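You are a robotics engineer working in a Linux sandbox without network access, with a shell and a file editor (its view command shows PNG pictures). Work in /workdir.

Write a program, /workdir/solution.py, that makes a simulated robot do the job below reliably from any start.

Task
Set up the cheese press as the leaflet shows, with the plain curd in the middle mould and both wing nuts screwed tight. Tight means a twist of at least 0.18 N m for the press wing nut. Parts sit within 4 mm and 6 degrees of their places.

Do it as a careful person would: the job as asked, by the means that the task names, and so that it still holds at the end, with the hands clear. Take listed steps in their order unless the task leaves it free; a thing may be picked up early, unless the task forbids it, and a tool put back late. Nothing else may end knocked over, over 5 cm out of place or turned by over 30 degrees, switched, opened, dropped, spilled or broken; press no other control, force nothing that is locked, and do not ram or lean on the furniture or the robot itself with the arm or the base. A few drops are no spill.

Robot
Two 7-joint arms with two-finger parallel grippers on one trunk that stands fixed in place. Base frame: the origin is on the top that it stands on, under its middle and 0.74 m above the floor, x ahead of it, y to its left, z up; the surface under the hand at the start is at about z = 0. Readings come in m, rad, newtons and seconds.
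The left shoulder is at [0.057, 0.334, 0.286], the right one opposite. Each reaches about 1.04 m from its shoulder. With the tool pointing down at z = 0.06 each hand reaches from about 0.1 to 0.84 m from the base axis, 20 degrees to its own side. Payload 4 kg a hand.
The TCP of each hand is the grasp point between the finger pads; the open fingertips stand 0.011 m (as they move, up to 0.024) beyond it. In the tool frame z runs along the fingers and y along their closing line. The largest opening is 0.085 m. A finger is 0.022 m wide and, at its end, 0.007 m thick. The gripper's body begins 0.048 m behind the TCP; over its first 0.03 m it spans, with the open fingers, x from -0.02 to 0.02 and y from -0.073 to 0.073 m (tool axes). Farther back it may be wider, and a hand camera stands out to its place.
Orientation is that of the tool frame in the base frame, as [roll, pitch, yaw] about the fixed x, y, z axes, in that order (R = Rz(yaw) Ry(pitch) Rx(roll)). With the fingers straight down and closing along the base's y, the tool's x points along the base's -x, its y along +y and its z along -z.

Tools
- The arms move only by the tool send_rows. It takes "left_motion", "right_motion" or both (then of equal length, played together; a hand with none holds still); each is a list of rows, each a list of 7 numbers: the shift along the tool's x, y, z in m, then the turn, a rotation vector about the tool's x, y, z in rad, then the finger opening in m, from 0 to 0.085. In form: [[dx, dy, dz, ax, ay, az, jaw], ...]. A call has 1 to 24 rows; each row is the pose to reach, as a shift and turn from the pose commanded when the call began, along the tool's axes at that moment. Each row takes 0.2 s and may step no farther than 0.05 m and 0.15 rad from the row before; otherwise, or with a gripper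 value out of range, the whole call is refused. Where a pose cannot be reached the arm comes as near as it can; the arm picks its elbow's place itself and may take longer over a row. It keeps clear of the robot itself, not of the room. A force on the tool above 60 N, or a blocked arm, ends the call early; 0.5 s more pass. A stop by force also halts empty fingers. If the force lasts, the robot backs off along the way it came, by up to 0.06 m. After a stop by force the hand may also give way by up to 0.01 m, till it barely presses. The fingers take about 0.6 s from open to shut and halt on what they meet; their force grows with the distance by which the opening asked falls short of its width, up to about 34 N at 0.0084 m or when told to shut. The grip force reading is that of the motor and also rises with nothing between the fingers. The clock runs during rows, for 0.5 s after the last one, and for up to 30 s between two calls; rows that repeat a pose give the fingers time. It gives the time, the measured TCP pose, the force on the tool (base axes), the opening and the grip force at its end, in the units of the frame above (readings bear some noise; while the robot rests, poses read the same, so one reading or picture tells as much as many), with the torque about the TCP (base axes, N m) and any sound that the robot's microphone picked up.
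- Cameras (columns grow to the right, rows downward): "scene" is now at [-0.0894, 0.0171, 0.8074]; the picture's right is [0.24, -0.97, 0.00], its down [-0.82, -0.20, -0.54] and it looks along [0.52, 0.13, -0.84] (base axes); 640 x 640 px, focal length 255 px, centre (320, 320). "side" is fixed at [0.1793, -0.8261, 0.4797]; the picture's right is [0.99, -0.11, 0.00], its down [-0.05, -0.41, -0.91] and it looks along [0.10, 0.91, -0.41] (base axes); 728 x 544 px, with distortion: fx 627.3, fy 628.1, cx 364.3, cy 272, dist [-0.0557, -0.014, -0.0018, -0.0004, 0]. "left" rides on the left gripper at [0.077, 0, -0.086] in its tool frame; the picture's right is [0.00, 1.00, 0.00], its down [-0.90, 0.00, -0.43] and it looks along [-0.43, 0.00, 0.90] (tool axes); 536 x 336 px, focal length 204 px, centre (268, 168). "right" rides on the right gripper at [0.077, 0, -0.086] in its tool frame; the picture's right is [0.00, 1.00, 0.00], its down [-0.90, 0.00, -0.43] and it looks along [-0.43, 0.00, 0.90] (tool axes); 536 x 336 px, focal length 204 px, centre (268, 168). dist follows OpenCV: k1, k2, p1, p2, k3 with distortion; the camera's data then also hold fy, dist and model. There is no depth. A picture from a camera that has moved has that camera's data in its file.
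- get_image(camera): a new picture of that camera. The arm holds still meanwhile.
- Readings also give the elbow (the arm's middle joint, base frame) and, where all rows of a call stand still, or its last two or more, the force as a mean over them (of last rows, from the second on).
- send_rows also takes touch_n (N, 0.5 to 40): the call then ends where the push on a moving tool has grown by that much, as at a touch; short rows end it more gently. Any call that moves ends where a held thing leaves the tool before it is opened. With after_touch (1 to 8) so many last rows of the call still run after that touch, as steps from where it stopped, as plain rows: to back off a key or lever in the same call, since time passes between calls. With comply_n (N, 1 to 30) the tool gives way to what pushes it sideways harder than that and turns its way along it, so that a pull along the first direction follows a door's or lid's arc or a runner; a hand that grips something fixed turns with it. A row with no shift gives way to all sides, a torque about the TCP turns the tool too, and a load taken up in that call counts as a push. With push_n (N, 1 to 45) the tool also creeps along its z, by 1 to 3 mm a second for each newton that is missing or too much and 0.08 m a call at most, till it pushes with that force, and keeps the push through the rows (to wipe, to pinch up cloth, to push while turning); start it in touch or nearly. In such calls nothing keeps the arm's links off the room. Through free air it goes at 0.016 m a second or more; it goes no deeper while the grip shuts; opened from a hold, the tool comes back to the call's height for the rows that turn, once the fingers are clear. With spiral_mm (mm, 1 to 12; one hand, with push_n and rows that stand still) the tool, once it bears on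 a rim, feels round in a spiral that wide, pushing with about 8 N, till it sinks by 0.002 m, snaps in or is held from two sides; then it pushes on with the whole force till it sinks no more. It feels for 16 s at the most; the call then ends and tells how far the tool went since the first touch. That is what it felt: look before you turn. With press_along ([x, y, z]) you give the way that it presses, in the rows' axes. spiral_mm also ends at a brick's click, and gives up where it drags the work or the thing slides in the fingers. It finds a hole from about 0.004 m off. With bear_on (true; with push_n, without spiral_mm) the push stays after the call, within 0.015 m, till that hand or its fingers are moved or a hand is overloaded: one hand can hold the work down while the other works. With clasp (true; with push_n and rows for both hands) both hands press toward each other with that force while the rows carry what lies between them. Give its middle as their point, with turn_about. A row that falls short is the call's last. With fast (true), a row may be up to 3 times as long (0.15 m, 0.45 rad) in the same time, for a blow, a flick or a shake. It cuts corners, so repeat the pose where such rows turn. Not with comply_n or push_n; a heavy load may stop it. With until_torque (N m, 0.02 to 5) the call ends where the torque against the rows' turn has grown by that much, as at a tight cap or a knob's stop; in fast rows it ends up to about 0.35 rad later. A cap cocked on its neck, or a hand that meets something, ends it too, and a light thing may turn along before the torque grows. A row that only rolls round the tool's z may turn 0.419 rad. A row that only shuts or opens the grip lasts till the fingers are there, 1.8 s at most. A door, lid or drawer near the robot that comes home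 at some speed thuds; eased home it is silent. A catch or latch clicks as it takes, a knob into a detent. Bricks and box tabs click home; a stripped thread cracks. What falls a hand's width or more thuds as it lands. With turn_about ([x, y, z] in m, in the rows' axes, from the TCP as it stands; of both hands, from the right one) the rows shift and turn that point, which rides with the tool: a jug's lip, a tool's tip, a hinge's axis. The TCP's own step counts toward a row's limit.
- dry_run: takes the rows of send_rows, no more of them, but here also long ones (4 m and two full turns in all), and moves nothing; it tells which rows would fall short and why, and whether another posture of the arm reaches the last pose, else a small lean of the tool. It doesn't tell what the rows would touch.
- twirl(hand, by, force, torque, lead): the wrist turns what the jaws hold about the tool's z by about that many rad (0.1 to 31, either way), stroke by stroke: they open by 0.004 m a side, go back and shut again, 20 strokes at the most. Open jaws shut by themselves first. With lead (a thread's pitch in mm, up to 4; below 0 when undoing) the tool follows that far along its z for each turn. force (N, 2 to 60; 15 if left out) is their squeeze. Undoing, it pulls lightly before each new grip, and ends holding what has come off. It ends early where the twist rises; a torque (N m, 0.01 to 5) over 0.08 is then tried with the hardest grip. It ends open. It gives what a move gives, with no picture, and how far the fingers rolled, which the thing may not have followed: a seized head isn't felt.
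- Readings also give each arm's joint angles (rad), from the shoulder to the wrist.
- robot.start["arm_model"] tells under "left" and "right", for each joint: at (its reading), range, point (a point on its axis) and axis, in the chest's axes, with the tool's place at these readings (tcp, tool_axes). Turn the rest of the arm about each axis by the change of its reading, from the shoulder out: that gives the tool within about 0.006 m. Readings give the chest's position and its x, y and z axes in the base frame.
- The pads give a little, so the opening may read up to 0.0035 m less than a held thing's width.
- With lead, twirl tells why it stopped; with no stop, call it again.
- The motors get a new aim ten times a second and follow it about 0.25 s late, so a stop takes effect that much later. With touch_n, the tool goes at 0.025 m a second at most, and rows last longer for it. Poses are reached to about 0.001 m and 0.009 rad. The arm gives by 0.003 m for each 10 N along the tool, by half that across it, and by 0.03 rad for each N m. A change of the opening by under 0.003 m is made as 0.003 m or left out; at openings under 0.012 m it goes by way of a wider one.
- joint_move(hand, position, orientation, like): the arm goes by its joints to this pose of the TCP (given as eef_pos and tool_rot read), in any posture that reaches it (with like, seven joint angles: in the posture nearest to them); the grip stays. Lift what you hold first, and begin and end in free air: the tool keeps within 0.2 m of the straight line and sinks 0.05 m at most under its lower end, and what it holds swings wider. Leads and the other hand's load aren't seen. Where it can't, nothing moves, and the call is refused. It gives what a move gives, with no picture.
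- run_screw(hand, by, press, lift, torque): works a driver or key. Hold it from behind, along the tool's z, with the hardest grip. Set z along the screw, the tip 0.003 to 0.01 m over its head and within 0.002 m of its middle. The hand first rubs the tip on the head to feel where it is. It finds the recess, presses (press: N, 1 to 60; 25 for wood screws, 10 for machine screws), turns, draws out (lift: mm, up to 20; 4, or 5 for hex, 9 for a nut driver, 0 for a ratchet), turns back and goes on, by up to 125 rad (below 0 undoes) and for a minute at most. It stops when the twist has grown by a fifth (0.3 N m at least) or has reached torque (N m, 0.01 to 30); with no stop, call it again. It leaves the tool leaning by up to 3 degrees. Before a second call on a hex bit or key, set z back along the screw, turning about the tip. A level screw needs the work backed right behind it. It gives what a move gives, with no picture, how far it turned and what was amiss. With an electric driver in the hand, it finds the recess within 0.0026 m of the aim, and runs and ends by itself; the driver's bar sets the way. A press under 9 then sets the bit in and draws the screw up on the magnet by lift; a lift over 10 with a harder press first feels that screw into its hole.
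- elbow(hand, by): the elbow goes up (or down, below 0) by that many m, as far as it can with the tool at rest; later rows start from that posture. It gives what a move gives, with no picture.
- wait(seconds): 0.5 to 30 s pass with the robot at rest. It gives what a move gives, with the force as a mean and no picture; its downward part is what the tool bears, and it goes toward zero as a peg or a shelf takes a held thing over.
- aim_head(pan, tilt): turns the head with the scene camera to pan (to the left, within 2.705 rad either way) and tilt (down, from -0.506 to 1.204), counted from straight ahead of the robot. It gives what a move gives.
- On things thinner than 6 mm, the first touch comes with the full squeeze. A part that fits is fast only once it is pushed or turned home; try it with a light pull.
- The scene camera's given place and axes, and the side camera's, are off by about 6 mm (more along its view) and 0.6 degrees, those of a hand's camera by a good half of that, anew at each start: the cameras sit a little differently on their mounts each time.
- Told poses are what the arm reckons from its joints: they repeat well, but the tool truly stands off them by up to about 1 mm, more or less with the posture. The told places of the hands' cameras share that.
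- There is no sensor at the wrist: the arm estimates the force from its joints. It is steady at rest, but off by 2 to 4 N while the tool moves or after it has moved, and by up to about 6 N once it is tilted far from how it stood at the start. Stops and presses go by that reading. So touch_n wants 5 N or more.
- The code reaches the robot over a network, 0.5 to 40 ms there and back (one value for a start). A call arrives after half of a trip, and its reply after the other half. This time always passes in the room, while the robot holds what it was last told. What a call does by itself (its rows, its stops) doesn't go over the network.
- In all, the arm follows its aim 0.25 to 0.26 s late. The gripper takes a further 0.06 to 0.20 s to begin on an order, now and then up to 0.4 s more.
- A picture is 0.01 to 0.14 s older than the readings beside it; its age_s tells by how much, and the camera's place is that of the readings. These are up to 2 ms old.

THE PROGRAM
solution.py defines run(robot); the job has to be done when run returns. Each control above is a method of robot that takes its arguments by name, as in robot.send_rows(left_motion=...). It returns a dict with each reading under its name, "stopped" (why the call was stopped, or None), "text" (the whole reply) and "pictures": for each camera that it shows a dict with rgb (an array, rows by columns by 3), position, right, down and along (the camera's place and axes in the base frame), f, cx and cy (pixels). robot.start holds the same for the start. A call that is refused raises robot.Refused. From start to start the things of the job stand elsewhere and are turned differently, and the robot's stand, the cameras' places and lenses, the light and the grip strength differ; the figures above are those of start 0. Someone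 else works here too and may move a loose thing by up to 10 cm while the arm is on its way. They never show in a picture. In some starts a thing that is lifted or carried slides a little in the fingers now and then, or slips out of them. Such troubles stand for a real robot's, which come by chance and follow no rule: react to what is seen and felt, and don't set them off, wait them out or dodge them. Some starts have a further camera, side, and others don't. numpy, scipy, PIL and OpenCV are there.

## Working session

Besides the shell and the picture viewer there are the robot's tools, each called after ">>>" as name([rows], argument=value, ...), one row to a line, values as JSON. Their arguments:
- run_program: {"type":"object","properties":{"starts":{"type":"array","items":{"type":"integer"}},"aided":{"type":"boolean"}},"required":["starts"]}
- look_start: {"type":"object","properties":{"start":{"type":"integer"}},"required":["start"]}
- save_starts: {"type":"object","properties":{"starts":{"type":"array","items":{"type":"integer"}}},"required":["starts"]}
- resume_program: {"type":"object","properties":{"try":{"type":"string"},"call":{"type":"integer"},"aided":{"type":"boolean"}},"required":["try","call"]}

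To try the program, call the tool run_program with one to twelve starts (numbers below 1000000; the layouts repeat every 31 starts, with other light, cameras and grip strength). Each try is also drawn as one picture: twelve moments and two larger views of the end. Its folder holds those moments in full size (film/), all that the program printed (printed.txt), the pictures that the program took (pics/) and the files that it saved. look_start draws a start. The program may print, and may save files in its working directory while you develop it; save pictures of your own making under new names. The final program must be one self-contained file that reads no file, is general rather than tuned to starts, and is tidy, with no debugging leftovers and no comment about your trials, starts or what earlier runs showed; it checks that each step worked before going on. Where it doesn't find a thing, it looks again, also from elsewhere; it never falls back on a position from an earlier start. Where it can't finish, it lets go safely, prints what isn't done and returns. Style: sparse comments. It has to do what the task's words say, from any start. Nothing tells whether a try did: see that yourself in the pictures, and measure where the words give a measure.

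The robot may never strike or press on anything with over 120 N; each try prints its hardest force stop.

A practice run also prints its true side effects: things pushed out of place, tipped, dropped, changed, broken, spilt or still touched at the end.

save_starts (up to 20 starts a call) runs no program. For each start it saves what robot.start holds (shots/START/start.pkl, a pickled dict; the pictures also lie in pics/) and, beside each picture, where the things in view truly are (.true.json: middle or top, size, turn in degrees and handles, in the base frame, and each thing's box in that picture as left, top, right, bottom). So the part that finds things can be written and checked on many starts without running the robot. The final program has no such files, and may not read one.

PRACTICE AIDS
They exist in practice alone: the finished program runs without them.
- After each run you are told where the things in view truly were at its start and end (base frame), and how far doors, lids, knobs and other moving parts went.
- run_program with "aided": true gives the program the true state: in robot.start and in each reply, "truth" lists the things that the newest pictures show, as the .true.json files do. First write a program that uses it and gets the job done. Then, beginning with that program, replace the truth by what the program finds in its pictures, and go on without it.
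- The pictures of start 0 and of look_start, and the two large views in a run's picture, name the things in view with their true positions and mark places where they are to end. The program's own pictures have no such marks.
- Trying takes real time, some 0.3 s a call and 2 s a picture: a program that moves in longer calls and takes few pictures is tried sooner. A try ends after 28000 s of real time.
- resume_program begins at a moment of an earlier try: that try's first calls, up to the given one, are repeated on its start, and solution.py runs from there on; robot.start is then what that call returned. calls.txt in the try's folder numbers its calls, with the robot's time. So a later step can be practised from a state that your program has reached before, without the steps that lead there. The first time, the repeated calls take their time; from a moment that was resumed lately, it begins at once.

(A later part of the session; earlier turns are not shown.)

```bash
cd /workdir && cat dev/p1_geom.py dev/p15_grip.py dev/p2_vision.py
```

```text
"""Assembles the cheese press: pan, plate, moulds, curds, followers, bars, springs, washers and wing nuts."""
import contextlib
import copy
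import functools
import itertools

import cv2
import numpy as np
from scipy.spatial.transform import Rotation

MM = 1e-3
DEG = np.pi / 180
X, Y, Z = np.eye(3)


class Trouble(Exception):
    """A step didn't work."""


class Short(Trouble):
    """The arm can't get there."""


class Slip(Trouble):
    """The part is no longer in the fingers."""


# ---------------------------------------------------------------- poses

def unit(v):
    return v / np.linalg.norm(v, axis=-1, keepdims=True)


def turn(vector):
    return cv2.Rodrigues(np.asarray(vector, float))[0]


def turn_of(R):
    return Rotation.from_matrix(R).as_rotvec()


def turn_onto(a, b):
    axis = np.cross(a, b)
    size = np.linalg.norm(axis)
    return turn(axis / size * np.arctan2(size, a @ b)) if size > 1e-9 else turn(X * np.pi * (a @ b < 0))


def wrap(angle, period=2 * np.pi):
    return (angle + period / 2) % period - period / 2


class Pose:
    def __init__(self, p=(0, 0, 0), R=np.eye(3)):
        self.p, self.R = np.array(p, float), np.array(R, float)

    def __call__(self, points):
        return np.asarray(points) @ self.R.T + self.p

    def __mul__(self, other):
        return Pose(self(other.p), self.R @ other.R)

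    def __add__(self, shift):
        return Pose(self.p + shift, self.R)

    @property
    def inv(self):
        return Pose(-self.p @ self.R, self.R.T)

    @property
    def yaw(self):
        return np.arctan2(self.R[1, 0], self.R[0, 0])

    @property
    def tilt(self):
        return np.arccos(np.clip(self.R[2, 2], -1, 1))

    def turned(self, vector, about=None):
        about = self.p if about is None else about
        R = turn(vector)
        return Pose(about + R @ (self.p - about), R @ self.R)


# ---------------------------------------------------------------- shapes (given in mm)

def segment(a, b, gap):
    n = max(2, int(np.linalg.norm(b - a) / gap))
    return a + (b - a) * ((np.arange(n) + 0.5) / n)[:, None], np.tile(unit(b - a), (n, 1))


class Cylinder:
    """Upright cylinder; weights are those of its lower rim, its sides and its upper rim."""

    def __init__(self, r, z0, z1, x=0, y=0, weights=(1, 1, 1)):
        self.r, self.z0, self.z1, self.axis = r * MM, z0 * MM, z1 * MM, np.array([x, y, 0]) * MM
        self.weights = weights
        self.spokes = self.ring(24)
        self.normals = np.vstack([self.spokes, -Z, Z])
        self.offsets = np.r_[self.spokes @ self.axis + self.r * np.cos(np.pi / 24), -self.z0, self.z1]
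        self.corners = np.vstack([self.axis + self.r * self.ring(12) + z * Z for z in (self.z0, self.z1)])

    @staticmethod
    def ring(n):
        a = np.arange(n) * 2 * np.pi / n
        return np.stack([np.cos(a), np.sin(a), 0 * a], 1)

    def edges(self, gap):
        ring = self.ring(max(20, int(2 * np.pi * self.r / gap)))
        return [(self.axis + self.r * ring + z * Z, np.cross(Z, ring), w)
                for z, w in ((self.z0, self.weights[0]), (self.z1, self.weights[2])) if w]

    def outline(self, eye, gap):
        d = (eye - self.axis)[:2]
        if not self.weights[1] or np.linalg.norm(d) < 1.5 * self.r:
            return []
        angles = np.arctan2(d[1], d[0]) + np.array([1, -1]) * np.arccos(self.r / np.linalg.norm(d))
        feet = [self.axis + self.r * np.array([np.cos(a), np.sin(a), 0]) for a in angles]
        return [(*segment(f + self.z0 * Z, f + self.z1 * Z, gap), self.weights[1]) for f in feet]


class Prism:
    """Convex polygon swept along a vector; weights are those of the first face, the sides and the last face."""

    def __init__(self, polygon, sweep, weights=(1, 1, 1)):
        self.polygon, self.sweep, self.weights = np.array(polygon, float) * MM, np.array(sweep, float) * MM, weights
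        self.corners = np.vstack([self.polygon, self.polygon + self.sweep])
        sides = unit(np.cross(np.roll(self.polygon, -1, 0) - self.polygon, self.sweep))
        sides *= np.sign(np.sum(sides * (self.polygon - self.polygon.mean(0)), 1))[:, None]
        self.normals = np.vstack([sides, unit(self.sweep), -unit(self.sweep)])
        self.offsets = (self.corners @ self.normals.T).max(0)

    def edges(self, gap):
        lines = []
        for a, b in zip(self.polygon, np.roll(self.polygon, -1, 0)):
            lines += zip((a, a, a + self.sweep), (b, a + self.sweep, b + self.sweep), self.weights)
        return [(*segment(a, b, gap), w) for a, b, w in lines if w]

    def outline(self, eye, gap):
        return []


def box(x0, x1, y0, y1, z0, z1, weights=(1, 1, 1)):
    return Prism([(x0, y0, z0), (x1, y0, z0), (x1, y1, z0), (x0, y1, z0)], (0, 0, z1 - z0), weights)


def slab(length, width, z0, z1, weights=(1, 1, 1)):
    return box(-length / 2, length / 2, -width / 2, width / 2, z0, z1, weights)


def depth_in(body, points):
    return (body.offsets - points @ body.normals.T).min(-1)


def crossing(body, points, rays, grow):
    """Where rays from the points enter and leave a convex body."""
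    room = body.offsets + grow - points @ body.normals.T
    rate = rays @ body.normals.T
    t = room / np.where(np.abs(rate) < 1e-9, 1e-9, rate)
    return np.where(rate <= -1e-9, t, 0).max(1).clip(0), np.where(rate > -1e-9, t, 1).min(1)


class Shape:
    """Convex solids less convex hollows, with sample points on their edges."""

    def __init__(self, solids, hollows=(), gap=2.0):
        self.solids, self.hollows, self.gap = solids, list(hollows), gap * MM
        self.corners = np.vstack([s.corners for s in solids])
        self.middle = (self.corners.min(0) + self.corners.max(0)) / 2
        self.size = np.ptp(self.corners, axis=0)
        self.fixed = [e for body in solids + self.hollows for e in body.edges(self.gap)]
        core = self.middle + self.size * np.random.default_rng(0).uniform(-0.5, 0.5, (4000, 3))
        self.core = core[self.holds(core)][:200]

    def hides(self, points, eye):
        rays, hidden = eye - points, np.zeros(len(points), bool)
        gaps = [crossing(h, points, rays, 0.25 * MM) for h in self.hollows]
        for solid in self.solids:
            a, b = crossing(solid, points, rays, -0.15 * MM)
            hit = b > a
            for c, d in gaps:
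                hit &= (a < c) | (b > d)
            hidden |= hit
        return hidden

    def edges(self, eye):
        """Points, tangents and weights of the edges that an eye in the shape's frame sees."""
        parts = self.fixed + [e for s in self.solids for e in s.outline(eye, self.gap)]
        points, tangents = (np.vstack([part[i] for part in parts]) for i in (0, 1))
        weights = np.concatenate([np.full(len(p), w, float) for p, _, w in parts])
        seen = ~self.hides(points, eye)
        return points[seen], tangents[seen], weights[seen]

    def holds(self, points, margin=0.0):
        inside = np.any([depth_in(s, points) > -margin for s in self.solids], 0)
        for hollow in self.hollows:
            inside &= depth_in(hollow, points) < margin
        return inside


# ---------------------------------------------------------------- the gripper (tool frame)

OPEN = 0.085
CAMERA = Pose((0.0767, 0, -0.086), turn(-0.44481 * Y) @ turn(90 * DEG * Z))


def tip(jaw):
    """How far the fingertips stand beyond the TCP."""
    return np.sqrt(0.055 ** 2 - (jaw / 2 - 0.0062) ** 2) - 0.0305


def pad(jaw, side, grow=0.0):
    y, z = jaw / 2 / MM, tip(jaw) / MM
    return box(-11 - grow, 11 + grow, side * (y + 0.3 - grow), side * (y + 6.7 + grow), z - 37.5, z + grow)


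def linkage(jaw):
    y, z = jaw / 2 / MM, tip(jaw) / MM
    bodies = [box(-19, 19, -22, 22, -70, -50)]
    for s in (1, -1):
        bodies += [Prism([(-8, s * a, b) for a, b in ((y + 6, z - 3), (y + 14, z - 15), (y + 18, z - 40), (y + 6, z - 40))], (16, 0, 0)),
                   Prism([(-20, s * a, b) for a, b in ((y + 1, z - 39), (y + 31, z - 39), (y / 3 + 59, -78), (6, -78))], (40, 0, 0))]
    return bodies


def gripper_outline(jaw):
    return [b.corners for b in linkage(jaw) + [pad(jaw, 1, 1), pad(jaw, -1, 1), box(-40, 40, -60, 60, -80, -70)]]


@functools.lru_cache(maxsize=40)
def gripper_points(jaw):
    """Points all over the hand and wrist, for keeping them clear of things."""
    bodies = linkage(jaw) + [pad(jaw, 1, 0.3), pad(jaw, -1, 0.3), box(62, 92, -14, 14, -104, -73), box(30, 75, -12, 12, -125, -88),
                             box(30, 72, -46, 46, -165, -128)]
    points = [part[0] for body in bodies for part in body.edges(5 * MM)] + [body.corners for body in bodies]
    rings = [Cylinder.ring(28) * (0.04 if z > -0.09 else 0.05) + z * Z for z in np.arange(-0.075, -0.36, -0.012)]
    return np.vstack(points + rings)


# ---------------------------------------------------------------- pictures

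OPPONENT = np.array([[0.33, 0.34, 0.33], [1.3, -1.3, 0], [0, -1.3, 1.3]], np.float32)
BINS = 8


class View:
    """One picture of a hand's camera, with the pose of its tool."""

    def __init__(self, picture, tool, jaw, mount, white=(0, 0, 0)):
        self.picture, self.rgb, self.tool, self.jaw = picture, np.array(picture['rgb'], np.float32), tool, jaw
        self.f, self.centre = picture['f'], np.array([picture['cx'], picture['cy']])
        self.image, self.responses = cv2.GaussianBlur(self.rgb @ OPPONENT.T, (0, 0), 0.6), {}
        self.set_mount(mount)
        self.set_white(white)

    def set_white(self, white):
        """Tint: log red/green, log blue/green and log brightness, less those of white. Glitter: fine grey contrast."""
        logs, self.white = np.log(cv2.GaussianBlur(self.rgb, (0, 0), 0.7) + 2), np.array(white, np.float32)
        self.tint = np.stack([logs[..., 0] - logs[..., 1], logs[..., 2] - logs[..., 1], logs.mean(2)], 2) - self.white
        light, grey = self.tint[..., 2], np.exp(-np.sum((self.tint[..., :2] - STEEL[:2]) ** 2, 2) / 0.06)
        self.glitter = (np.abs(light - cv2.GaussianBlur(light, (0, 0), 2.5)).clip(0, 0.5) * 3 * grey).astype(np.float32)

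    def set_mount(self, mount):
        self.pose = self.tool * mount
        self.free = np.zeros(self.rgb.shape[:2], np.uint8)
        self.free[3:-3, 3:-3] = 1
        for points in gripper_outline(self.jaw):
            hull = cv2.convexHull(self.pixels(mount.inv(points)).round().astype(np.int32))
            cv2.fillConvexPoly(self.free, hull, 0)

    def in_hand(self):
        """The same picture, placed in the tool's frame."""
        view = copy.copy(self)
        view.pose, view.tool = self.tool.inv * self.pose, Pose()
        return view

    def pixels(self, local):
        return (local[..., :2] / np.maximum(local[..., 2:], 5 * MM) * self.f + self.centre).clip(-4000, 4000)

    def project(self, points):
        return self.pixels(self.pose.inv(points))

    def cells(self, uv):
        height, width = self.free.shape
        return np.rint(uv[..., 1]).astype(int).clip(0, height - 1), np.rint(uv[..., 0]).astype(int).clip(0, width - 1)

    def sees(self, points):
        return self.free[self.cells(self.project(points))] > 0

    def silhouette(self, shape, pose, grow):
        mask = np.zeros_like(self.free)
        for solid in shape.solids:
            cv2.fillConvexPoly(mask, cv2.convexHull(self.project(pose(solid.corners)).round().astype(np.int32)), 1)
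        return cv2.dilate(mask, np.ones((2 * grow + 1,) * 2)) > 0

    def apart_from(self, things):
        """The same picture without the glitter that these things account for."""
        view = copy.copy(self)
        for thing in things:
            view.glitter = view.glitter * ~self.silhouette(thing.shape, thing.pose, 2)
        return view

    def response(self, spread):
        """How strong an edge each pixel has for each direction of the normal."""
        if spread not in self.responses:
            gx, gy = (cv2.Sobel(self.image, cv2.CV_32F, *d, scale=0.125) for d in ((1, 0), (0, 1)))
            a, b = (cv2.GaussianBlur(m.sum(2), (0, 0), 0.6) for m in (gx * gx - gy * gy, 2 * gx * gy))
            size = np.hypot(a, b) + 1e-6
            strength, maps = size / (size + 12), []
            for angle in np.arange(BINS) * 2 * np.pi / BINS:
                m = strength * ((a * np.float32(np.cos(angle)) + b * np.float32(np.sin(angle))) / size).clip(0) ** 2
                if spread:
                    m = cv2.GaussianBlur(cv2.dilate(m, np.ones((2 * spread + 1,) * 2)), (0, 0), 0.7 * spread)
                maps.append((255 * m).astype(np.uint8))
            self.responses[spread] = np.stack(maps)
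        return self.responses[spread]

    def edges(self, shape, pose, screens=(), masked=True):
        """Points (shape frame), pixels, normals and weights of the edges in sight; pose is in the camera's frame."""
        points, tangents, weights = shape.edges(pose.inv.p)
        local = pose(points)
        uv = self.pixels(local)
        seen = (self.free[self.cells(uv)] > 0) if masked else np.all((uv > 3) & (uv < 2 * self.centre - 4), 1)
        for other, where in screens:
            seen &= ~other.hides((where.inv * self.pose)(local), where.inv(self.pose.p))
        along = self.pixels(pose(points + tangents * shape.gap)) - uv
        length = np.linalg.norm(along, axis=1) + 1e-9
        normals = np.stack([-along[:, 1], along[:, 0]], 1) / length[:, None]
        return points[seen], uv[seen], normals[seen], (weights * length.clip(0, 3) / 3)[seen]

    def nearest_edge(self, uv, normals, reach):
        """Offset along each normal to the most telling edge within reach, and how far it can be trusted."""
        steps = np.arange(-reach - 1, reach + 1.01, 0.25)
        grid = (uv[:, None] + steps[:, None] * normals[:, None]).astype(np.float32)
        profile = cv2.remap(self.image, grid[..., 0], grid[..., 1], cv2.INTER_CUBIC, borderMode=cv2.BORDER_REPLICATE)
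        slope, steps = np.linalg.norm(profile[:, 4:] - profile[:, :-4], axis=2), steps[3:-3]
        a, b, c = slope[:, :-2], slope[:, 1:-1], slope[:, 2:]
        merit = ((b >= a) & (b > c)) * b ** 0.7 * np.exp(-(steps / reach) ** 2)
        best = np.arange(len(uv)), merit.argmax(1)
        a, b, c = a[best], b[best], c[best]
        offset = steps[best[1]] + 0.125 * (a - c) / np.minimum(a - 2 * b + c, -1e-6)
        found = merit[best] > 0
        return np.where(found, offset, 0), found * b * b / (b * b + 40)


def solve(sights, sigma, reaches):
    """Finds the parameters x ~ N(0, sigma) for which the edges of sights(x) lie on those in the pictures."""
    sigma = np.array(sigma, float)
    x = np.zeros(len(sigma))
    for reach in reaches:
        nudged = [sights(x + 1e-5 * e) for e in np.eye(len(x))]
        rows = [np.zeros((0, len(x) + 2))]
        for k, (view, shape, pose, screens, masked) in enumerate(sights(x)):
            points, uv, normals, weights = view.edges(shape, pose, screens, masked)
            if len(points):
                offset, trust = view.nearest_edge(uv, normals, reach)
                slopes = [np.sum((view.pixels(s[k][2](points)) - uv) * normals, 1) / 1e-5 for s in nudged]
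                rows.append(np.column_stack(slopes + [offset, weights * trust]))
        rows = np.vstack(rows)
        J, offset, step = rows[:, :-2], rows[:, -2], np.zeros(len(x))
        for scale in (0.6, 0.4, 0.3):
            w = 3 * rows[:, -1] / (1 + ((offset - J @ step) / (scale * reach)) ** 2)
            step = np.linalg.solve(J.T @ (J * w[:, None]) + np.diag(sigma ** -2), J.T @ (w * offset) - x / sigma ** 2)
        x += step
    return x


def nudge(pose, x, about, axes=np.eye(3)):
    return pose.turned(axes @ x[3:6], pose(about)) + axes @ x[:3]


def fit(shape, pose, views, shift, twist, reaches=(3, 2, 1.5, 1.25), screens=(), axes=np.eye(3), about=None):
    """Refines a pose; shift (mm) and twist (degrees) say how far it may be off along and about the axes."""
    about = shape.middle if about is None else about

    def sights(x):
        moved = nudge(pose, x, about, axes)
        return [(v, shape, v.pose.inv * moved, screens, True) for v in views]
    sigma = np.r_[np.broadcast_to(shift, 3) * MM, np.broadcast_to(twist, 3) * DEG]
    return nudge(pose, solve(sights, sigma, reaches), about, axes)


def scores(shape, pose, views, shifts, spread, screens=(), masked=True, most=90):
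    """The share of the shape's edges that the pictures bear out, for each shift of the pose."""
    total, weight = np.zeros(len(shifts)), 0.0
    for view in views:
        local = view.pose.inv * pose
        points, _, normals, weights = view.edges(shape, local, screens, masked)
        every = len(points) // most + 1
        bins = np.rint(np.arctan2(normals[::every, 1], normals[::every, 0]) * BINS / np.pi).astype(int) % BINS
        cells = view.cells(view.pixels(local(points[::every]) + (shifts @ view.pose.R)[:, None]))
        total += view.response(spread)[(bins,) + cells] @ weights[::every] * every / 255
        weight += weights[::every].sum() * every
    return total / (weight + 3)


def support(shape, pose, views, screens=()):
    return scores(shape, pose, views, np.zeros((1, 3)), 0, screens, most=400)[0]


def lattice(reach, step, axes=(X, Y)):
    ticks = np.arange(-reach, reach + 1e-9, step) * MM
    return np.array(list(itertools.product(ticks, repeat=len(axes)))) @ np.array(axes)


def search(shape, poses, views, shifts, spread=1, screens=(), masked=True):
    """Each pose at its best shift, with its score, the best first."""
    found = []
    for pose in poses:
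        s = scores(shape, pose, views, shifts, spread, screens, masked)
        found.append((s.max(), pose + shifts[s.argmax()]))
    return sorted(found, key=lambda f: -f[0])
```

```bash
cd /workdir && cat dev/p3_parts.py dev/p4_find.py
```

```text
# ---------------------------------------------------------------- the parts

ROD_X, ROD_TOP, THREAD_END, FOOT_TOP, BOSS_X = 128, 160.5, 134.5, 24, 66
BOARD_TOP, FALLEN = 0.008, 40 * DEG


def rod_holes(r, height):
    return [Cylinder(r, -1, height, s * ROD_X, weights=(0, 0, 2)) for s in (1, -1)]


def rod_end(side):
    return [Cylinder(4, ROD_TOP - 22, ROD_TOP - 0.7, side * ROD_X, weights=(0, 1, 1)),
            Cylinder(3.4, ROD_TOP - 0.7, ROD_TOP, side * ROD_X, weights=(0, 0, 2))]


def bar(width, height):
    return Shape([slab(290, width, 0, height, (0.3, 0.3, 1))], rod_holes(5.15, height))


def ring(outer, inner, height, weights, gap):
    return Shape([Cylinder(outer, 0, height, weights=weights)], [Cylinder(inner, -1, height, weights=(0, 0, 1))], gap)


def wing(side):
    outline = (6.5, 1), (17.2, 6.2), (18.6, 14.6), (16.1, 17.7), (11.6, 16.7), (6.5, 9.7)
    return Prism([(side * x, -1.75, z) for x, z in outline], (0, 3.5, 0), (1, 0.5, 1))


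class Kind:
    """A sort of part; falls are the tilts and spins (degrees) in which it can lie when it doesn't stand."""

    def __init__(self, name, count, shape, tint, falls=()):
        self.name, self.count, self.shape, self.tint, self.falls = name, count, shape, np.array(tint), falls
        self.height, self.long = shape.size[2], shape.size[0] > 0.1
        self.round = abs(shape.size[0] - shape.size[1]) < MM
        self.two_way = falls == ON_SIDE or name.endswith('bar')

    def looks(self, pose):
        """The shape to match with pictures: a spring that lies shows its coils rather than its outline."""
        return COILS if self is SPRING and pose.tilt > FALLEN else self.shape


STEEL = (0.18, 0.16, 0.3)
ON_SIDE = [(90, 0)]
CURD = Shape([Cylinder(21, 2.5, 24.4, weights=(0.5, 1, 1)), Cylinder(2, 0, 26, weights=(0, 0, 0))])
FOOT = Kind('foot', 1, Shape([slab(298.6, 98.6, 0, FOOT_TOP - 0.7, (0.3, 0.3, 1))]
                             + [Cylinder(4, FOOT_TOP, ROD_TOP, s * ROD_X, weights=(0.5, 0.3, 1)) for s in (1, -1)]),
            (0.21, 0.10, 0.1))
PAN = Kind('whey pan', 1, Shape([slab(210, 62, 0, 11, (0.3, 0.3, 1))]
                                + [box(s * 105, s * 143, -15, 15, 0, 8, (0.3, 0.3, 1)) for s in (1, -1)],
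                                [slab(205, 57, 4, 11, (0.2, 0, 0.3))] + rod_holes(5, 8)), STEEL)
PLATE = Kind('draining plate', 1, Shape([slab(200, 52.5, 0, 12, (0.3, 0.3, 1))]
                                        + [Cylinder(21.5, 12, 16, s * BOSS_X, weights=(0.5, 0, 0.5)) for s in (1, 0, -1)]),
             (-0.24, 0.52, 0.06))
MOULD = Kind('mould', 3, ring(26, 22.75, 43.1, (0.5, 1, 1), 2), (0.18, 0.09, 0.54), ON_SIDE)
CHILLI = Kind('chilli curd', 1, CURD, (0.51, -0.29, 0.28), ON_SIDE)
PLAIN = Kind('plain curd', 1, CURD, (0.26, -0.06, 0.4), ON_SIDE)
HERB = Kind('herb curd', 1, CURD, (0.12, -0.20, 0.38), ON_SIDE)
FOLLOWER = Kind('follower', 3, Shape([Cylinder(21.85, 0, 11.2, weights=(0.5, 1, 1)), Cylinder(9.75, 11.2, 31.3, weights=(0.3, 1, 1))]),
                (0.46, -0.31, 0.19), [(120, 0), (180, 0)])
WOOD_BAR = Kind('wooden bar', 1, bar(30, 14), (0.44, -0.26, 0.31))
RED_BAR = Kind('red bar', 1, bar(24, 8), (1.0, 0.14, 0.0))
SPRING = Kind('spring', 2, ring(8.05, 5.2, 24, (0.5, 1, 1), 1), STEEL, ON_SIDE)
COILS = Shape(SPRING.shape.solids + [Cylinder(8.05, z, z + 4, weights=(0.8, 0, 0.8)) for z in (2, 10, 18)], SPRING.shape.hollows, 1)
WASHER = Kind('washer', 2, ring(12, 4.45, 2.6, (0.3, 0.3, 1), 1), (0.45, -0.69, -0.09), ON_SIDE)
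NUT = Kind('wing nut', 2, Shape([Cylinder(7.2, 0, 10.7, weights=(0.5, 0.5, 1)), wing(1), wing(-1)],
                                [Cylinder(4.1, -1, 10.7, weights=(0, 0, 1))], 1), STEEL, [(90, 17), (90, -17), (132, 0)])
KINDS = [FOOT, PAN, PLATE, WOOD_BAR, RED_BAR, MOULD, CHILLI, PLAIN, HERB, FOLLOWER, WASHER, SPRING, NUT]

CURDS, SMALL_STEEL = (CHILLI, PLAIN, HERB), (SPRING, NUT)

# The width between the pads, then the ways to hold it, best first: the lean of the tool (degrees), the height of the
# fingertips over the part's underside and their distance from its middle toward the camera (mm).
HOLDS = {PAN: (62, [(25, 1.2, 15), (15, 1.2, 24)]),
         PLATE: (52.5, [(0, 6, 0), (15, 4.5, 0), (-15, 4.5, 0)]),
         MOULD: (52, [(15, 20, 0), (0, 22, 0), (-20, 20, 0), (30, 20, 0)]),
         FOLLOWER: (20, [(15, 15, 0), (0, 16, 0), (-20, 15, 0), (30, 15, 0)]),
         SPRING: (16.5, [(20, 7, 0), (0, 10.5, 0), (-20, 7, 0), (35, 6, 0)]),
         WASHER: (24, [(0, -1.5, 0), (15, -4, 0), (-15, -4, 0), (0, 0.6, 0)]),
         NUT: (15, [(0, 1.5, 0)])}
HOLDS.update({curd: (42, [(0, 13, 0), (15, 11, 0), (-15, 11, 0), (30, 9, 0)]) for curd in CURDS})
HOLDS.update({kind: (width, [(lean, z, aside) for z in (low, 1.2) for lean, aside in ((15, 24), (30, 8), (0, 36))])
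              for kind, width, low in ((WOOD_BAR, 30, -3), (RED_BAR, 24, -5))})

# For parts that are only moved or stood up: the width between the pads, the height of the grip and its places along the part.
SHIFT_HOLDS = {kind: (HOLDS[kind][0], kind.height / 2, [0]) for kind in HOLDS}
SHIFT_HOLDS.update({PAN: (62, 5.5, [0, 40, -40]), PLATE: (52.5, 8, [0, 35, -35, 70, -70]), RED_BAR: (24, 4, [0, 40, -40]),
                    WOOD_BAR: (30, 7, [0, 45, -45, 90, -90]), FOLLOWER: (44, 6, [0]), SPRING: (16.5, 16, [0]),
                    NUT: (3.5, 14.5, [18.5, -18.5])})
WING_TIPS = (39, 14, [0])


# ---------------------------------------------------------------- finding the parts

CELL, CORNER, CELLS = 0.002, np.array([-0.08, -0.72]), (720, 350)
HEIGHTS = np.array([0, 4, 8, 13, 18]) * MM


class Thing:
    def __init__(self, kind, pose, score=0.0):
        self.kind, self.shape, self.pose, self.score = kind, kind.shape, pose, score
        self.inspected, self.misses, self.drags = False, 0, 0

    @property
    def middle(self):
        return self.pose(self.shape.middle)

    def distance(self, points):
        local = self.pose.inv(points)
        local = local[np.all(np.abs(local - self.shape.middle) < self.shape.size / 2 + 0.03, 1)]
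        return min(-depth_in(s, local).max() for s in self.shape.solids) if len(local) else 0.03

    def overlaps(self, other):
        return any(np.mean(a.shape.holds((a.pose.inv * b.pose)(b.shape.core), 2 * MM)) > 0.25 or
                   np.linalg.norm((a.middle - b.middle)[:2]) < max(0.016, 0.4 * min(a.shape.size[:2]))
                   for a, b in ((self, other), (other, self)))


def board_white(views):
    """The tint of the green board, by which a camera's colour cast is taken out."""
    tints = np.vstack([(v.tint + v.white)[v.free > 0][::7] for v in views])
    white = np.array([-0.17, -0.15, 0])
    for reach in (0.14, 0.1, 0.07, 0.05):
        white = np.median(tints[np.linalg.norm(tints[:, :2] - white[:2], axis=1) < reach], 0)
    return white


def likeness(tints, tint):
    spread = 0.06 + 0.13 * np.linalg.norm(tint[:2])
    return np.exp(-0.5 * np.sum(((tints - tint) / (spread, spread, 0.7)) ** 2, -1)).astype(np.float32)


def chart(views, images, z):
    """The images laid on the level z and blended, each counting most right under its camera."""
    xs, ys = (CORNER[i] + CELL * np.arange(CELLS[1 - i], dtype=np.float32) for i in (0, 1))
    total, weight = 0, 1e-7
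    for view, image in zip(views, images):
        lens = np.array([[view.f, 0, view.centre[0]], [0, view.f, view.centre[1]], [0, 0, 1]])
        H = lens @ view.pose.R.T @ np.stack([CELL * Y, CELL * X, np.r_[CORNER, z] - view.pose.p], 1)
        laid, free = (cv2.warpPerspective(m.astype(np.float32), H, CELLS, flags=cv2.INTER_LINEAR | cv2.WARP_INVERSE_MAP)
                      for m in (image, view.free))
        x, y, height = view.pose.p - z * Z
        w = (free > 0.99) * (1 + ((xs[:, None] - x) ** 2 + (ys - y) ** 2) / height ** 2) ** -4 / height ** 2
        total, weight = total + w * laid, weight + w
    return (total / (weight + 0.02)).astype(np.float32)


def footprint(shape, yaw):
    """A filter that likes the shape's colour under it and not round it."""
    half = int(np.hypot(*shape.size[:2]) / 2 / CELL) + 6
    ticks = np.arange(-half, half + 1) * CELL
    points = np.stack(np.broadcast_arrays(ticks[:, None], ticks, 0), -1) @ turn(yaw * Z)
    under = np.any([shape.holds(points + z * Z) for z in (1 * MM, 3 * MM)], 0).astype(np.uint8)
    near, far = (cv2.dilate(under, np.ones((n, n))) for n in (5, 11))
    return (under / under.sum() - 0.7 * (far - near) / (far - near).sum()).astype(np.float32)


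def cells_of(points):
    return ((points[..., 1::-1] - CORNER[::-1]) / CELL).round().astype(np.int32)


def lookup(plan, points):
    j, i = cells_of(points).clip(0, np.array(CELLS) - 1).T
    return plan[i, j]


class Room:
    """What stays as it is: the table, the board, the leaflet behind it, the cloth and the robot's own stands."""

    def __init__(self, views):
        green = chart(views, [likeness(v.tint, np.zeros(3)) for v in views], BOARD_TOP) > 0.3
        green = cv2.morphologyEx(green.astype(np.uint8), cv2.MORPH_OPEN, np.ones((5, 5)))
        _, labels, stats, _ = cv2.connectedComponentsWithStats(green)
        large = np.flatnonzero(stats[1:, cv2.CC_STAT_AREA] > 1500) + 1
        if not len(large):
            raise Trouble('the board is not in sight')
        outline = cv2.boxPoints(cv2.minAreaRect(cv2.findNonZero(np.isin(labels, large).astype(np.uint8))))
        outline = np.c_[outline[:, ::-1] * CELL + CORNER, np.zeros(4)]
        self.board, self.back = Prism(outline / MM, Z * BOARD_TOP / MM), np.sort(outline[:, 0])[2:].mean()
        middle = outline[:, 1].mean() / MM
        self.leaflet = Prism([(self.back / MM + x, middle - 230, z) for x, z in ((8, 0), (200, 0), (200, 280), (140, 280))], Y * 460)
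        self.stands = [Cylinder(50, 0, 300), Cylinder(48, 0, 300, 60, 330), Cylinder(48, 0, 300, 60, -330)]
        red = chart(views, [v.tint[..., 0] - v.tint[..., 2].clip(-9, 0) * 0.1 + v.tint[..., 1].clip(-9, 0) > 0.6 for v in views], 0.02) > 0.5
        cloth = cv2.morphologyEx(red.astype(np.uint8), cv2.MORPH_CLOSE, np.ones((5, 5)))
        cloth = cv2.morphologyEx(cloth, cv2.MORPH_OPEN, cv2.getStructuringElement(cv2.MORPH_ELLIPSE, (25, 25)))
        self.off_cloth = (cv2.distanceTransform(1 - cloth, cv2.DIST_L2, 3).clip(0, 99) - cv2.distanceTransform(cloth, cv2.DIST_L2, 3)) * CELL
        bare = cv2.fillConvexPoly(np.ones_like(cloth), cells_of(outline), 0)
        self.open = ((self.off_cloth > 0.008) & (cv2.distanceTransform(bare, cv2.DIST_L2, 3) * CELL < 0.21)).astype(np.uint8)
        (j0, i0), (j1, _) = cells_of(np.array([[self.back / MM - 4, middle + y] for y in (-240, 240)]) * MM)
        self.open[i0:, j0:j1] = 0
        self.spots = [np.array([self.back - x, middle * MM + y, BOARD_TOP]) for x in (0.065, 0.11, 0.155) for y in np.arange(-7, 8) * 0.05]
        for stand in self.stands:
            cv2.circle(self.open, cells_of(stand.axis).tolist(), int((stand.r + 0.008) / CELL), 0, -1)

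    def level(self, points):
        return BOARD_TOP * (depth_in(self.board, points * (1, 1, 0) + Z * BOARD_TOP / 2) > 0)

    def distance(self, points):
        cloth = np.maximum(lookup(self.off_cloth, points) + 0.4 * (points[:, 2] - 0.03).clip(0), points[:, 2] - 0.11)
        low = points[points[:, 2] < BOARD_TOP - MM, :2]
        beside = (low @ self.board.normals[:4, :2].T - self.board.offsets[:4]).max(1).min(initial=1)
        return min(cloth.min(), beside, *(-depth_in(body, points).max() for body in [self.leaflet] + self.stands))


def seeds(kind, views, others, room):
    """Places and yaws where the pictures' colours hint at a part of this kind."""
    small_steel = kind in SMALL_STEEL
    images = [v.glitter if small_steel else likeness(v.tint, kind.tint) for v in views]
    hints = chart(views, images, BOARD_TOP + min(kind.height * (0.5 if small_steel else 1), 0.043 if kind.round else 0.024))
    for other in others:
        corners = other.pose(other.shape.corners)
        hull = cv2.convexHull(cells_of(corners))
        cv2.polylines(cv2.fillConvexPoly(hints, hull, 0), [hull], True, 0, 5)
    hints *= room.open
    yaws = np.arange(0, 180, 4) * DEG if kind.long else [0.0]
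    maps = np.stack([cv2.filter2D(hints, -1, footprint(WASHER.shape if small_steel else kind.shape, a)) for a in yaws])
    best, found = cv2.GaussianBlur(maps.max(0), (0, 0), 1), []
    while len(found) < (8 if small_steel else kind.count + 2 + 2 * kind.round) and best.max() > 0.015:
        i, j = np.unravel_index(best.argmax(), best.shape)
        found.append((np.r_[CORNER + CELL * np.array([i, j]), 0], yaws[maps[:, i, j].argmax()]))
        cv2.circle(best, (int(j), int(i)), int(0.5 * max(kind.shape.size[0], 0.035) / CELL), 0, -1)
    return found


def standing(kind, yaw):
    if kind.long:
        return [turn((yaw + a * DEG) * Z) for a in (-3, -1.5, 0, 1.5, 3)]
    return [turn((yaw + a * DEG) * Z) for a in range(0, 1 if kind.round else 180, 15)]


def leaning(kind, yaw):
    if kind.long:
        return [turn(yaw * Z) @ turn(a * DEG * axis) for axis, size in ((X, 20), (Y, 3)) for a in (size, -size)]
    return [turn(18 * DEG * axis) @ R for axis in Cylinder.ring(6 if kind.round else 4) for R in standing(kind, yaw)]


def lying(kind, yaw):
    return [turn(a * DEG * Z) @ turn(tilt * DEG * X) @ turn(spin * DEG * Z) for tilt, spin in kind.falls
            for a in range(0, 1 if tilt == 180 else 180 if kind.two_way else 360, 20)]


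def judge(kind, pose, views, screens=()):
    """How well edges and colours agree with a part at this pose."""
    tints, glitter = [], []
    for view in views:
        points = pose(kind.shape.core)
        for other, where in screens:
            points = points[~other.hides(where.inv(points), where.inv(view.pose.p))]
        cells = view.cells(view.project(points[view.sees(points)]))
        tints, glitter = tints + list(view.tint[cells]), glitter + list(view.glitter[cells])
    if len(tints) < 25:
        return 0.0
    colour = likeness(np.array(tints), kind.tint).mean() + 0.1 * (kind is WASHER)
    if kind in SMALL_STEEL:
        colour = (colour + 0.3) * min(1, np.mean(glitter) / 0.38) ** 3
    return support(kind.looks(pose), pose, views, screens) * colour ** 0.5


def merit(thing, views, screens, room):
    """Ranks rival readings of one place by how well they match and by how much they explain."""
    kind, shape, pose = thing.kind, thing.shape, thing.pose
    if kind not in SMALL_STEEL:
        return thing.score * sum(v.edges(shape, v.pose.inv * pose, screens)[3].sum() for v in views) ** 0.6
    corners = pose(shape.corners)
    gap = corners[:, 2].min() - np.median(room.level(corners))
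    detail = sum((v.response(0)[:, v.silhouette(shape, pose, 1) & (v.free > 0)].max(0) / 255 - 0.3).clip(0).sum() for v in views)
    return support(kind.looks(pose), pose, views, screens) * detail ** 0.6 / np.hypot(1, gap / (7 * MM))


def lookalikes(kind):
    return SMALL_STEEL if kind in SMALL_STEEL else (kind,)


def nearest(views, spot):
    return sorted((v for v in views if v.sees(spot)), key=lambda v: np.linalg.norm(v.pose.p - spot))[:4]


def locate(kinds, place, yaw, views, room, reach=9, screens=(), heights=HEIGHTS):
    """The kind and the pose, standing, leaning or lying near this place, that explain most in the pictures."""
    spot = np.r_[place[:2], max(0.02, place[2])]
    views, found = nearest(views, spot), [(0, Thing(kinds[0], Pose(spot)))]
    if not views:
        return found[0][1]
    step = np.linalg.norm(views[0].pose.p - spot) / views[0].f * 1.6 / MM
    shifts = np.vstack([lattice(reach, step) + z * Z for z in heights])
    for kind, (turns, bonus, twist) in itertools.product(kinds, ((standing, 1.1, 0.3), (leaning, 0.93, 6), (lying, 1, 6))):
        shape = kind.shape
        poses = [Pose(np.r_[(place - R @ shape.middle)[:2], -(shape.corners @ R.T)[:, 2].min()], R) for R in turns(kind, yaw)]
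        for _, pose in search(kind.looks(poses[0]), poses, views, shifts, 1, screens)[:2 + (kind in SMALL_STEEL)] if poses else ():
            pose = fit(shape, pose, views, 3, (twist, twist, 6), (2, 1.5, 1.25), screens)
            thing = Thing(kind, pose, bonus * judge(kind, pose, views, screens))
            found.append((merit(thing, views, screens, room) * (bonus if kind in SMALL_STEEL else 1), thing))
    return max(found, key=lambda f: f[0])[1]


def detect(wanted, views, others, room):
    """Looks for the wanted kinds (one entry a piece) clear of the other things; the large ones come first."""
    wanted, found = list(wanted), []
    for group in ([FOOT], [PAN, PLATE, WOOD_BAR, RED_BAR], [MOULD, *CURDS, FOLLOWER, WASHER], [SPRING]):
        views = [v.apart_from(others + found) for v in views] if SPRING in group else views
        hopes = [locate(lookalikes(kind), place, yaw, views, room) for kind in group if kind in wanted
                 for place, yaw in seeds(kind, views, others + found, room)]
        for thing in sorted(hopes, key=lambda t: -t.score):
            sure = thing.score > {WASHER: 0.17, SPRING: 0.25, NUT: 0.25}.get(thing.kind, 0.36) and lookup(room.open, thing.middle)
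            if sure and thing.kind in wanted and not any(thing.overlaps(t) for t in others + found):
                wanted.remove(thing.kind)
                found.append(thing)
    return found


def calibrate(views, foot):
    """A hand camera's mount, from the finger pads and the foot in its pictures."""
    pads = [Shape([pad(views[0].jaw, side)], gap=1) for side in (1, -1)]
    rough = [View(v.picture, Pose(), v.jaw, CAMERA) for v in views]
    shifts = lattice(10, 1, (X, Y, Z))
    mount = CAMERA + -shifts[sum(scores(p, Pose(), rough, shifts, 1, masked=False) for p in pads).argmax()]
    for view in views:
        view.set_mount(mount)
    foot = locate([FOOT], foot.p, foot.yaw, views, None, 15).pose
    foot = Pose(foot.p, turn(foot.yaw * Z))

    def sights(x):
        eye = nudge(mount.inv, x, np.zeros(3))
        moved = nudge(foot, np.r_[x[6:9], 0, 0, x[9]], np.zeros(3))
        return ([(v, p, eye, (), False) for v in views for p in pads]
                + [(v, FOOT.shape, eye * v.tool.inv * moved + x[10 + 3 * k:13 + 3 * k], (), True) for k, v in enumerate(views)])
    sigma = [2 * MM] * 3 + [0.6 * DEG] * 3 + [4 * MM] * 3 + [DEG] + [0.08 * MM] * 3 * len(views)
    return nudge(mount.inv, solve(sights, sigma, (3, 2.5, 2, 1.5, 1.25)), np.zeros(3)).inv
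```

```bash
cd /workdir && cat dev/p5_arm.py dev/x_dev.py; cat mk lg sh tr
```

```text
# ---------------------------------------------------------------- the arms

SHOULDER, UPPER_ARM, FOREARM, WRIST = np.array([0.06, 0.33, 0.2858]), 0.4208, 0.3143, 0.3095
LIMITS = np.array([3.054, 2.2, 3.054, 2.53, 3.054, 2.04, 3.054])


def down(yaw, lean=0.0):
    """Fingers down. At yaw 0 the camera is on the robot's side; a lean brings it over the fingertips."""
    return turn(yaw * Z) @ turn(lean * Y) @ np.diag([-1.0, 1, -1])


def between(a, b, shares, laps=0):
    """Poses on the straight way from a to b, with whole extra laps about the upright."""
    q = Rotation.from_matrix(b.R @ a.R.T).as_quat()
    twist = wrap(2 * np.arctan2(q[2], q[3])) + 2 * np.pi * laps
    swing = turn_of(turn(-twist * Z) @ b.R @ a.R.T)
    return [Pose(a.p + t * (b.p - a.p), turn(t * twist * Z) @ turn(t * swing) @ a.R) for t in shares]


class Arm:
    def __init__(self, robot, name):
        self.robot, self.name, self.side = robot, name, 1 if name == 'left' else -1
        self.shoulder = SHOULDER * (1, self.side, 1)
        self.home = Pose((0.33, 0.56 * self.side, 0.34), down(80 * DEG * self.side))
        self.mount, self.white, self.jaw, self.aim = CAMERA, np.zeros(3), OPEN, Pose()
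        self.held = self.grip = self.taken_at = None
        self.read(robot.start)

    def read(self, reply):
        def value(key):
            return np.array(reply[f'{self.name}_{key}'], float)
        self.tool = Pose(value('eef_pos'), Rotation.from_euler('xyz', value('tool_rot')).as_matrix())
        self.force, self.torque, self.joints = value('force'), value('ft_torque'), value('joint angles')
        self.width, self.squeeze, self.elbow = float(value('grip_width')), float(value('finger_force')), value('elbow')
        # The arm rests within half a step of what it was told, so the aim is kept unless the reading rules it out.
        off, twist = self.aim.p - self.tool.p, turn_of(self.aim.R @ self.tool.R.T)
        known = np.linalg.norm(off) < 2.5 * MM and np.linalg.norm(twist) < DEG
        self.aim = self.tool.turned(known * twist.clip(-0.3 * DEG, 0.3 * DEG)) + known * off.clip(-0.55 * MM, 0.55 * MM)
        return reply.get('stopped')

    def posture(self, tool, swivel=0.3):
        """Joint angles for a tool pose, with the elbow up and a little outward."""
        v = tool(-WRIST * Z) - self.shoulder
        span, u = np.linalg.norm(v).clip(0.15, UPPER_ARM + FOREARM - 1e-4), unit(v)
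        up = turn(-self.side * swivel * u) @ unit(Z - u[2] * u)
        along = (UPPER_ARM ** 2 - FOREARM ** 2 + span ** 2) / (2 * span * UPPER_ARM)
        upper, hinge = along * u + np.sqrt(1 - along ** 2) * up, np.cross(up, u)
        frame = np.stack([np.cross(hinge, upper), hinge, upper], 1)
        bend = np.arccos((span ** 2 - UPPER_ARM ** 2 - FOREARM ** 2) / (2 * UPPER_ARM * FOREARM))
        wrist = (frame @ turn(bend * Y)).T @ tool.R @ np.diag([-1.0, -1, 1])
        first, last = (Rotation.from_matrix(m).as_euler('ZYZ') for m in (frame, wrist))
        return np.r_[first, bend, last] * (-self.side, 1, self.side, 1, self.side, 1, self.side)

    def ease(self, tool):
        """The least angle that a joint has left before its stop or before the arm is straight."""
        q = self.posture(tool)
        return min((LIMITS - np.abs(q) - (0, 0, 0, -0.1, 0, 0, 0.4)).min(), q[3] - 0.35, q[5] - 0.1)

    def laps(self, a, b, roll):
        """The way round from a to b that keeps the last joint, now at roll, within its range."""
        def worst(laps):
            q = np.unwrap([self.posture(p)[6] for p in between(a, b, np.linspace(0, 1, 9), laps)])
            return abs(q[-1] + 2 * np.pi * np.round((roll - q[0]) / (2 * np.pi)))
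        return min((0, 1, -1), key=worst)

    def way(self, a, b, step, turn_step, laps=0, gentle=False):
        fine = between(a, b, (0, 0.1), laps)
        size = max(np.linalg.norm(b.p - a.p) / step, 10 * np.linalg.norm(turn_of(fine[1].R @ fine[0].R.T)) / turn_step)
        if not gentle or size < 1:
            count = max(1, int(np.ceil(size)))
            return between(a, b, np.arange(1, count + 1) / count, laps)
        steps = np.r_[0.3, 0.65, np.ones(max(0, int(np.ceil(size - 1.9)))), 0.65, 0.3]
        return between(a, b, np.cumsum(steps) / steps.sum(), laps)

    def rows(self, poses, start, jaw):
        return {f'{self.name}_motion': [[*(start.inv * p).p.tolist(), *turn_of(start.R.T @ p.R).tolist(), float(jaw)] for p in poses]}

    def send(self, poses, jaw=None, **options):
        """Returns whether a touch or a twist that was asked for ended the call."""
        self.jaw = self.jaw if jaw is None else float(np.clip(jaw, 0, OPEN))
        try:
            reply = self.robot.send_rows(**self.rows(poses, self.aim, self.jaw), **options)
        except self.robot.Refused as refusal:
            raise Trouble(refusal)
        self.aim = poses[-1]
        stopped = self.read(reply)
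        if stopped and 'asked' not in stopped: note('   stop', stopped[:150], self.force, self.torque)  #D
        if stopped and not (options and 'asked' in stopped):
            raise (Slip if 'left the tool' in stopped else Trouble)(stopped)
        if not stopped and (np.linalg.norm(self.tool.p - poses[-1].p) > 0.012 or np.linalg.norm(self.tool.R - poses[-1].R) > 0.1):
            note('   short', (self.tool.p - poses[-1].p) / MM, turn_of(self.tool.R @ poses[-1].R.T) / DEG, poses[-1].p, self.joints)  #D
            raise Short(f'the {self.name} hand fell short')
        return bool(stopped)

    def follow(self, poses, jaw=None, **options):
        return any(self.send(poses[k:k + 22], jaw, **options) for k in range(0, len(poses), 22))

    def go(self, target, jaw=None, step=0.045, laps=0):
        self.follow(self.way(self.aim, target, step, 0.14, laps, True), jaw)

    def rise(self, height):
        """Goes up; where the robot itself or the arm's length is in the way, by a step toward the middle of the table."""
        top = self.aim.p[2] + height
        for _ in range(2):
            with contextlib.suppress(Short):
                return self.go(self.aim + Z * (top - self.aim.p[2]))
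            self.feel(self.aim + 0.045 * unit((0.42 * X - self.aim.p) * (1, 0.5, 0)))
        self.go(self.aim + Z * (top - self.aim.p[2]))

    def roll(self, angle, step, about=None, **options):
        """Turns clockwise, seen from above."""
        angles = np.linspace(0, angle, int(np.ceil(abs(angle) / step)) + 1)[1:]
        return self.follow([self.aim * Pose(R=turn(a * Z)) if about is None else self.aim.turned(-a * Z, about) for a in angles], **options)

    def settle(self, target, points, within):
        """Comes at the target anew from above until the points (tool frame) stand right, seen from above."""
        self.go(target)
        for k in range(14):
            if np.linalg.norm((self.tool(points) - target(points))[:, :2], axis=1).max() < within * (1 + k / 10):
                break
            away = turn(k * 2.4 * Z) @ (2.5 * MM, 0, 2 * MM)
            self.send([target.turned(10 * away * (1, 1, (-1) ** k)) + away, target])
        note('   settle', k, (self.tool(points) - target(points)).ravel() / MM)  #D

    def feel(self, target, speed=0.02, force=7):
        """Moves until it touches something; returns whether it did."""
        return self.follow(self.way(self.aim, target, speed * 0.2, 0.03), touch_n=force)

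    def blocked(self, target, speed=0.02):
        """Like feel, but the touch has to show twice, since setting off can pass for one."""
        return self.feel(target, speed) and self.feel(target, speed)

    def wriggle(self, start, depth, radius, force=12):
        """Goes down from the start in small circles, so that an edge can't stay caught on a step."""
        self.follow([start + radius * (k < 20) * turn(k * np.pi / 3 * Z)[:, 0] + -depth * k / 20 * Z for k in range(21)], touch_n=force)

    def set_jaw(self, jaw):
        self.send([self.aim], jaw)

    def grasp(self, jaw):
        try:
            self.set_jaw(jaw)
        except Slip:
            self.set_jaw(jaw)

    def grasp_softly(self, width):
        """Closes on soft food just far enough to bear it; returns whether it does."""
        for short in (3, 3.8, 4.6, 5.4, 6.4):
            self.grasp(width - short * MM)
            if self.steady(lambda: self.squeeze, 5) > 1.1:
                return True
            self.grasp(width + 0.008)
        return False

    def reaches(self, stops):
        poses, roll = [self.aim], self.joints[6]
        for stop in stops:
            poses += self.way(poses[-1], stop, 0.25, 0.9, self.laps(poses[-1], stop, roll))
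            roll = self.posture(stop)[6]
        try:
            reply = self.robot.dry_run(**self.rows(poses[1:25], self.aim, self.jaw))
        except self.robot.Refused:
            note('  dry refused')  #D
            return False
        if reply.get(f'{self.name} hand would fall short'): note('  dry', reply['text'][:260])  #D
        return not reply.get(f'{self.name} hand would fall short')

    @property
    def wound_up(self):
        wrist = unit(self.tool(-WRIST * Z) - self.shoulder)
        outward = self.side * unit(np.cross(Z, wrist)) @ (self.elbow - self.shoulder)
        return self.joints[1] < 0 or self.joints[5] < 0 or outward < -0.08 or abs(self.joints[0]) > 2.2

    def unwind(self, tool):
        """Goes by its joints to the usual posture; only high above the work."""
        try:
            self.read(self.robot.joint_move(hand=self.name, position=tool.p.tolist(), like=self.posture(tool).tolist(),
                                            orientation=Rotation.from_matrix(tool.R).as_euler('xyz').tolist()))
        except self.robot.Refused:
            self.go(tool, laps=self.laps(self.tool, tool, self.joints[6]))

    def steady(self, reading, count):
        values = []
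        for _ in range(count):
            self.read(self.robot.wait(seconds=0.5))
            values.append(reading())
        note('     steady', np.array(values))  #D
        return np.median(values)

    def twist(self):
        """The torque that resists a clockwise turn."""
        return self.steady(lambda: self.torque[2], 3)

    def grips(self):
        return self.width > 1.5 * MM and (self.squeeze > 1 or self.steady(lambda: self.squeeze, 4) > 0.3)

    def look(self):
        self.read(self.robot.wait(seconds=0.5))
        picture = self.robot.get_image(camera=self.name)['pictures'][self.name]
        picture['n'] = count_picture()  #D
        return View(picture, self.tool, min(self.width, OPEN), self.mount, self.white)


import pickle, time, traceback, gzip
RESUME = None
np.set_printoptions(precision=2, suppress=True, linewidth=250)
_D = dict(n=0, snaps=[], log=None, calls=0, t=0)
def note(*a):
    if _D['log'] is None: _D['log'] = open('log.txt', 'w')
    print('%4d' % _D['calls'], *a, file=_D['log'], flush=True)
def count_picture():
    _D['n'] += 1
    return _D['n'] - 1
def _shape(s):
    for k in KINDS:
        if k.shape is s: return k.name
    return [(type(b).__name__, b.__dict__) for b in s.solids]
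def snap(name, views, items):
    for v in views:
        _D['snaps'].append(dict(name=name, call=_D['calls'], n=v.picture['n'], tool=(v.tool.p, v.tool.R), cam=(v.pose.p, v.pose.R), jaw=v.jaw, white=v.white,
                                items=[(_shape(s), p.p, p.R) for s, p in items]))
def checkpoint(job, goal=None):
    th = lambda t: (t.kind.name, t.pose.p, t.pose.R, t.score)
    pp = lambda p: None if p is None else (p.p, p.R)
    room = {k: v for k, v in job.room.__dict__.items() if k in ('back', 'off_cloth', 'open', 'spots')}
    room['off_cloth'] = room['off_cloth'].astype(np.float16)
    bodies = dict(board=job.room.board.__dict__, leaflet=job.room.leaflet.__dict__, stands=[b.__dict__ for b in job.room.stands])
    d = dict(loose=[th(t) for t in job.loose], fitted=[th(t) for t in job.fitted], room=room, bodies=bodies, goal=pp(goal), turners=[a.name for a in job.turners],
             arms=[(pp(a.mount), a.white, a.jaw, job.loose.index(a.held) if a.held else None, pp(a.grip)) for a in job.arms])
    gzip.open('state%d.pkl' % _D['calls'], 'wb').write(pickle.dumps(d))
def _mk(cls, dd):
    b = object.__new__(cls); b.__dict__.update(dd); return b
def restore(job, path=None):
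    path = path or RESUME
    if not path: return False
    d = pickle.loads(gzip.open('/workdir/runs/' + path).read()); by = {k.name: k for k in KINDS}
    th = lambda t: Thing(by[t[0]], Pose(t[1], t[2]), t[3])
    job.loose, job.fitted = [th(t) for t in d['loose']], [th(t) for t in d['fitted']]
    job.foot = job.fitted[0]; job.room = _mk(Room, d['room']); job.room.off_cloth = job.room.off_cloth.astype(np.float32)
    job.room.board, job.room.leaflet = _mk(Prism, d['bodies']['board']), _mk(Prism, d['bodies']['leaflet'])
    job.room.stands = [_mk(Cylinder, b) for b in d['bodies']['stands']]
    for a, (m, w, jaw, held, grip) in zip(job.arms, d['arms']):
        a.mount, a.white, a.jaw, a.held, a.grip = Pose(*m), w, jaw, None if held is None else job.loose[held], grip and Pose(*grip)
    job.room.__dict__.setdefault('spots', [np.array([job.room.back - x, job.foot.pose.p[1] + y, BOARD_TOP]) for x in (0.065, 0.11, 0.155) for y in np.arange(-7, 8) * 0.05]); job.turners = [job.arms[n == 'right'] for n in d.get('turners', [])]
    job.goal = d['goal'] and Pose(*d['goal'])
    _D['calls'] = int(path.split('state')[1].split('.')[0])
    return True
class _Spy:
    def __init__(s, r): s.r = r; s.start = r.start; s.Refused = r.Refused
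    def __getattr__(s, k):
        def f(**kw):
            r = getattr(s.r, k)(**kw); _D['calls'] += 1
            _D['t'] = r.get('time_s', _D['t'])
            if r.get('sound') or r.get('sounds') or ' heard' in r.get('text', ''): note('   SOUND', r.get('sound') or r.get('sounds') or r['text'][r['text'].find('heard') - 30:][:140])
            return r
        return f
_run = run
def run(robot):
    try:
        _run(_Spy(robot))
    except SystemExit: pass
    except Exception:
        note(traceback.format_exc()); print(traceback.format_exc()[-300:])
    finally:
        note('end t', _D['t']); pickle.dump(_D['snaps'], open('snaps.pkl', 'wb'))
#!/bin/bash
# mk [extra files]; env R=run/stateN.pkl resumes
cd /workdir; files=$(python -c "
import glob,os
print(' '.join(sorted(glob.glob('dev/p[0-9]*.py'),key=lambda f:float('0.'+os.path.basename(f)[1:].split('_')[0]))))")
cat $files "$@" > solution.py; [ -n "$R" ] && sed -i "s|^RESUME = None|RESUME = '$R'|" solution.py; python -m py_compile solution.py && wc -l solution.py
#!/bin/bash
# lg start [from-pattern] [lines] [width]
f=$(ls -d /workdir/runs/*_start$1 | tail -1)/log.txt
sed -n "/${2:-== }/,\$p" $f | head -${3:-200} | cut -c1-${4:-170}
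#!/bin/bash
# sh start from [n]
./lg $1 "$2" 400 400 | grep -vE "steady|there [0-9]|settle|stock|in hand|  seat " | sed -E 's/; the commanded pose is now the measured one//; s/\[\(0\.0.*//; s/np.float64//g; s/array//g; s/hand would fall short: row [0-9, ]*//; s/; another posture.*//; s/ +/ /g' | head -${3:-40} | cut -c1-135
#!/bin/bash
# tr RUN starts: troubles
r=$1; shift
for s in "$@"; do echo "--- $s"; grep -E "TROUBLE|SOUND|short|caught|spiral|pressed|dry |Error" runs/${r}_start$s/log.txt | sed -E 's/\[\(0.*//; s/stopped in //; s/; the commanded.*//' | cut -c1-130; done
```

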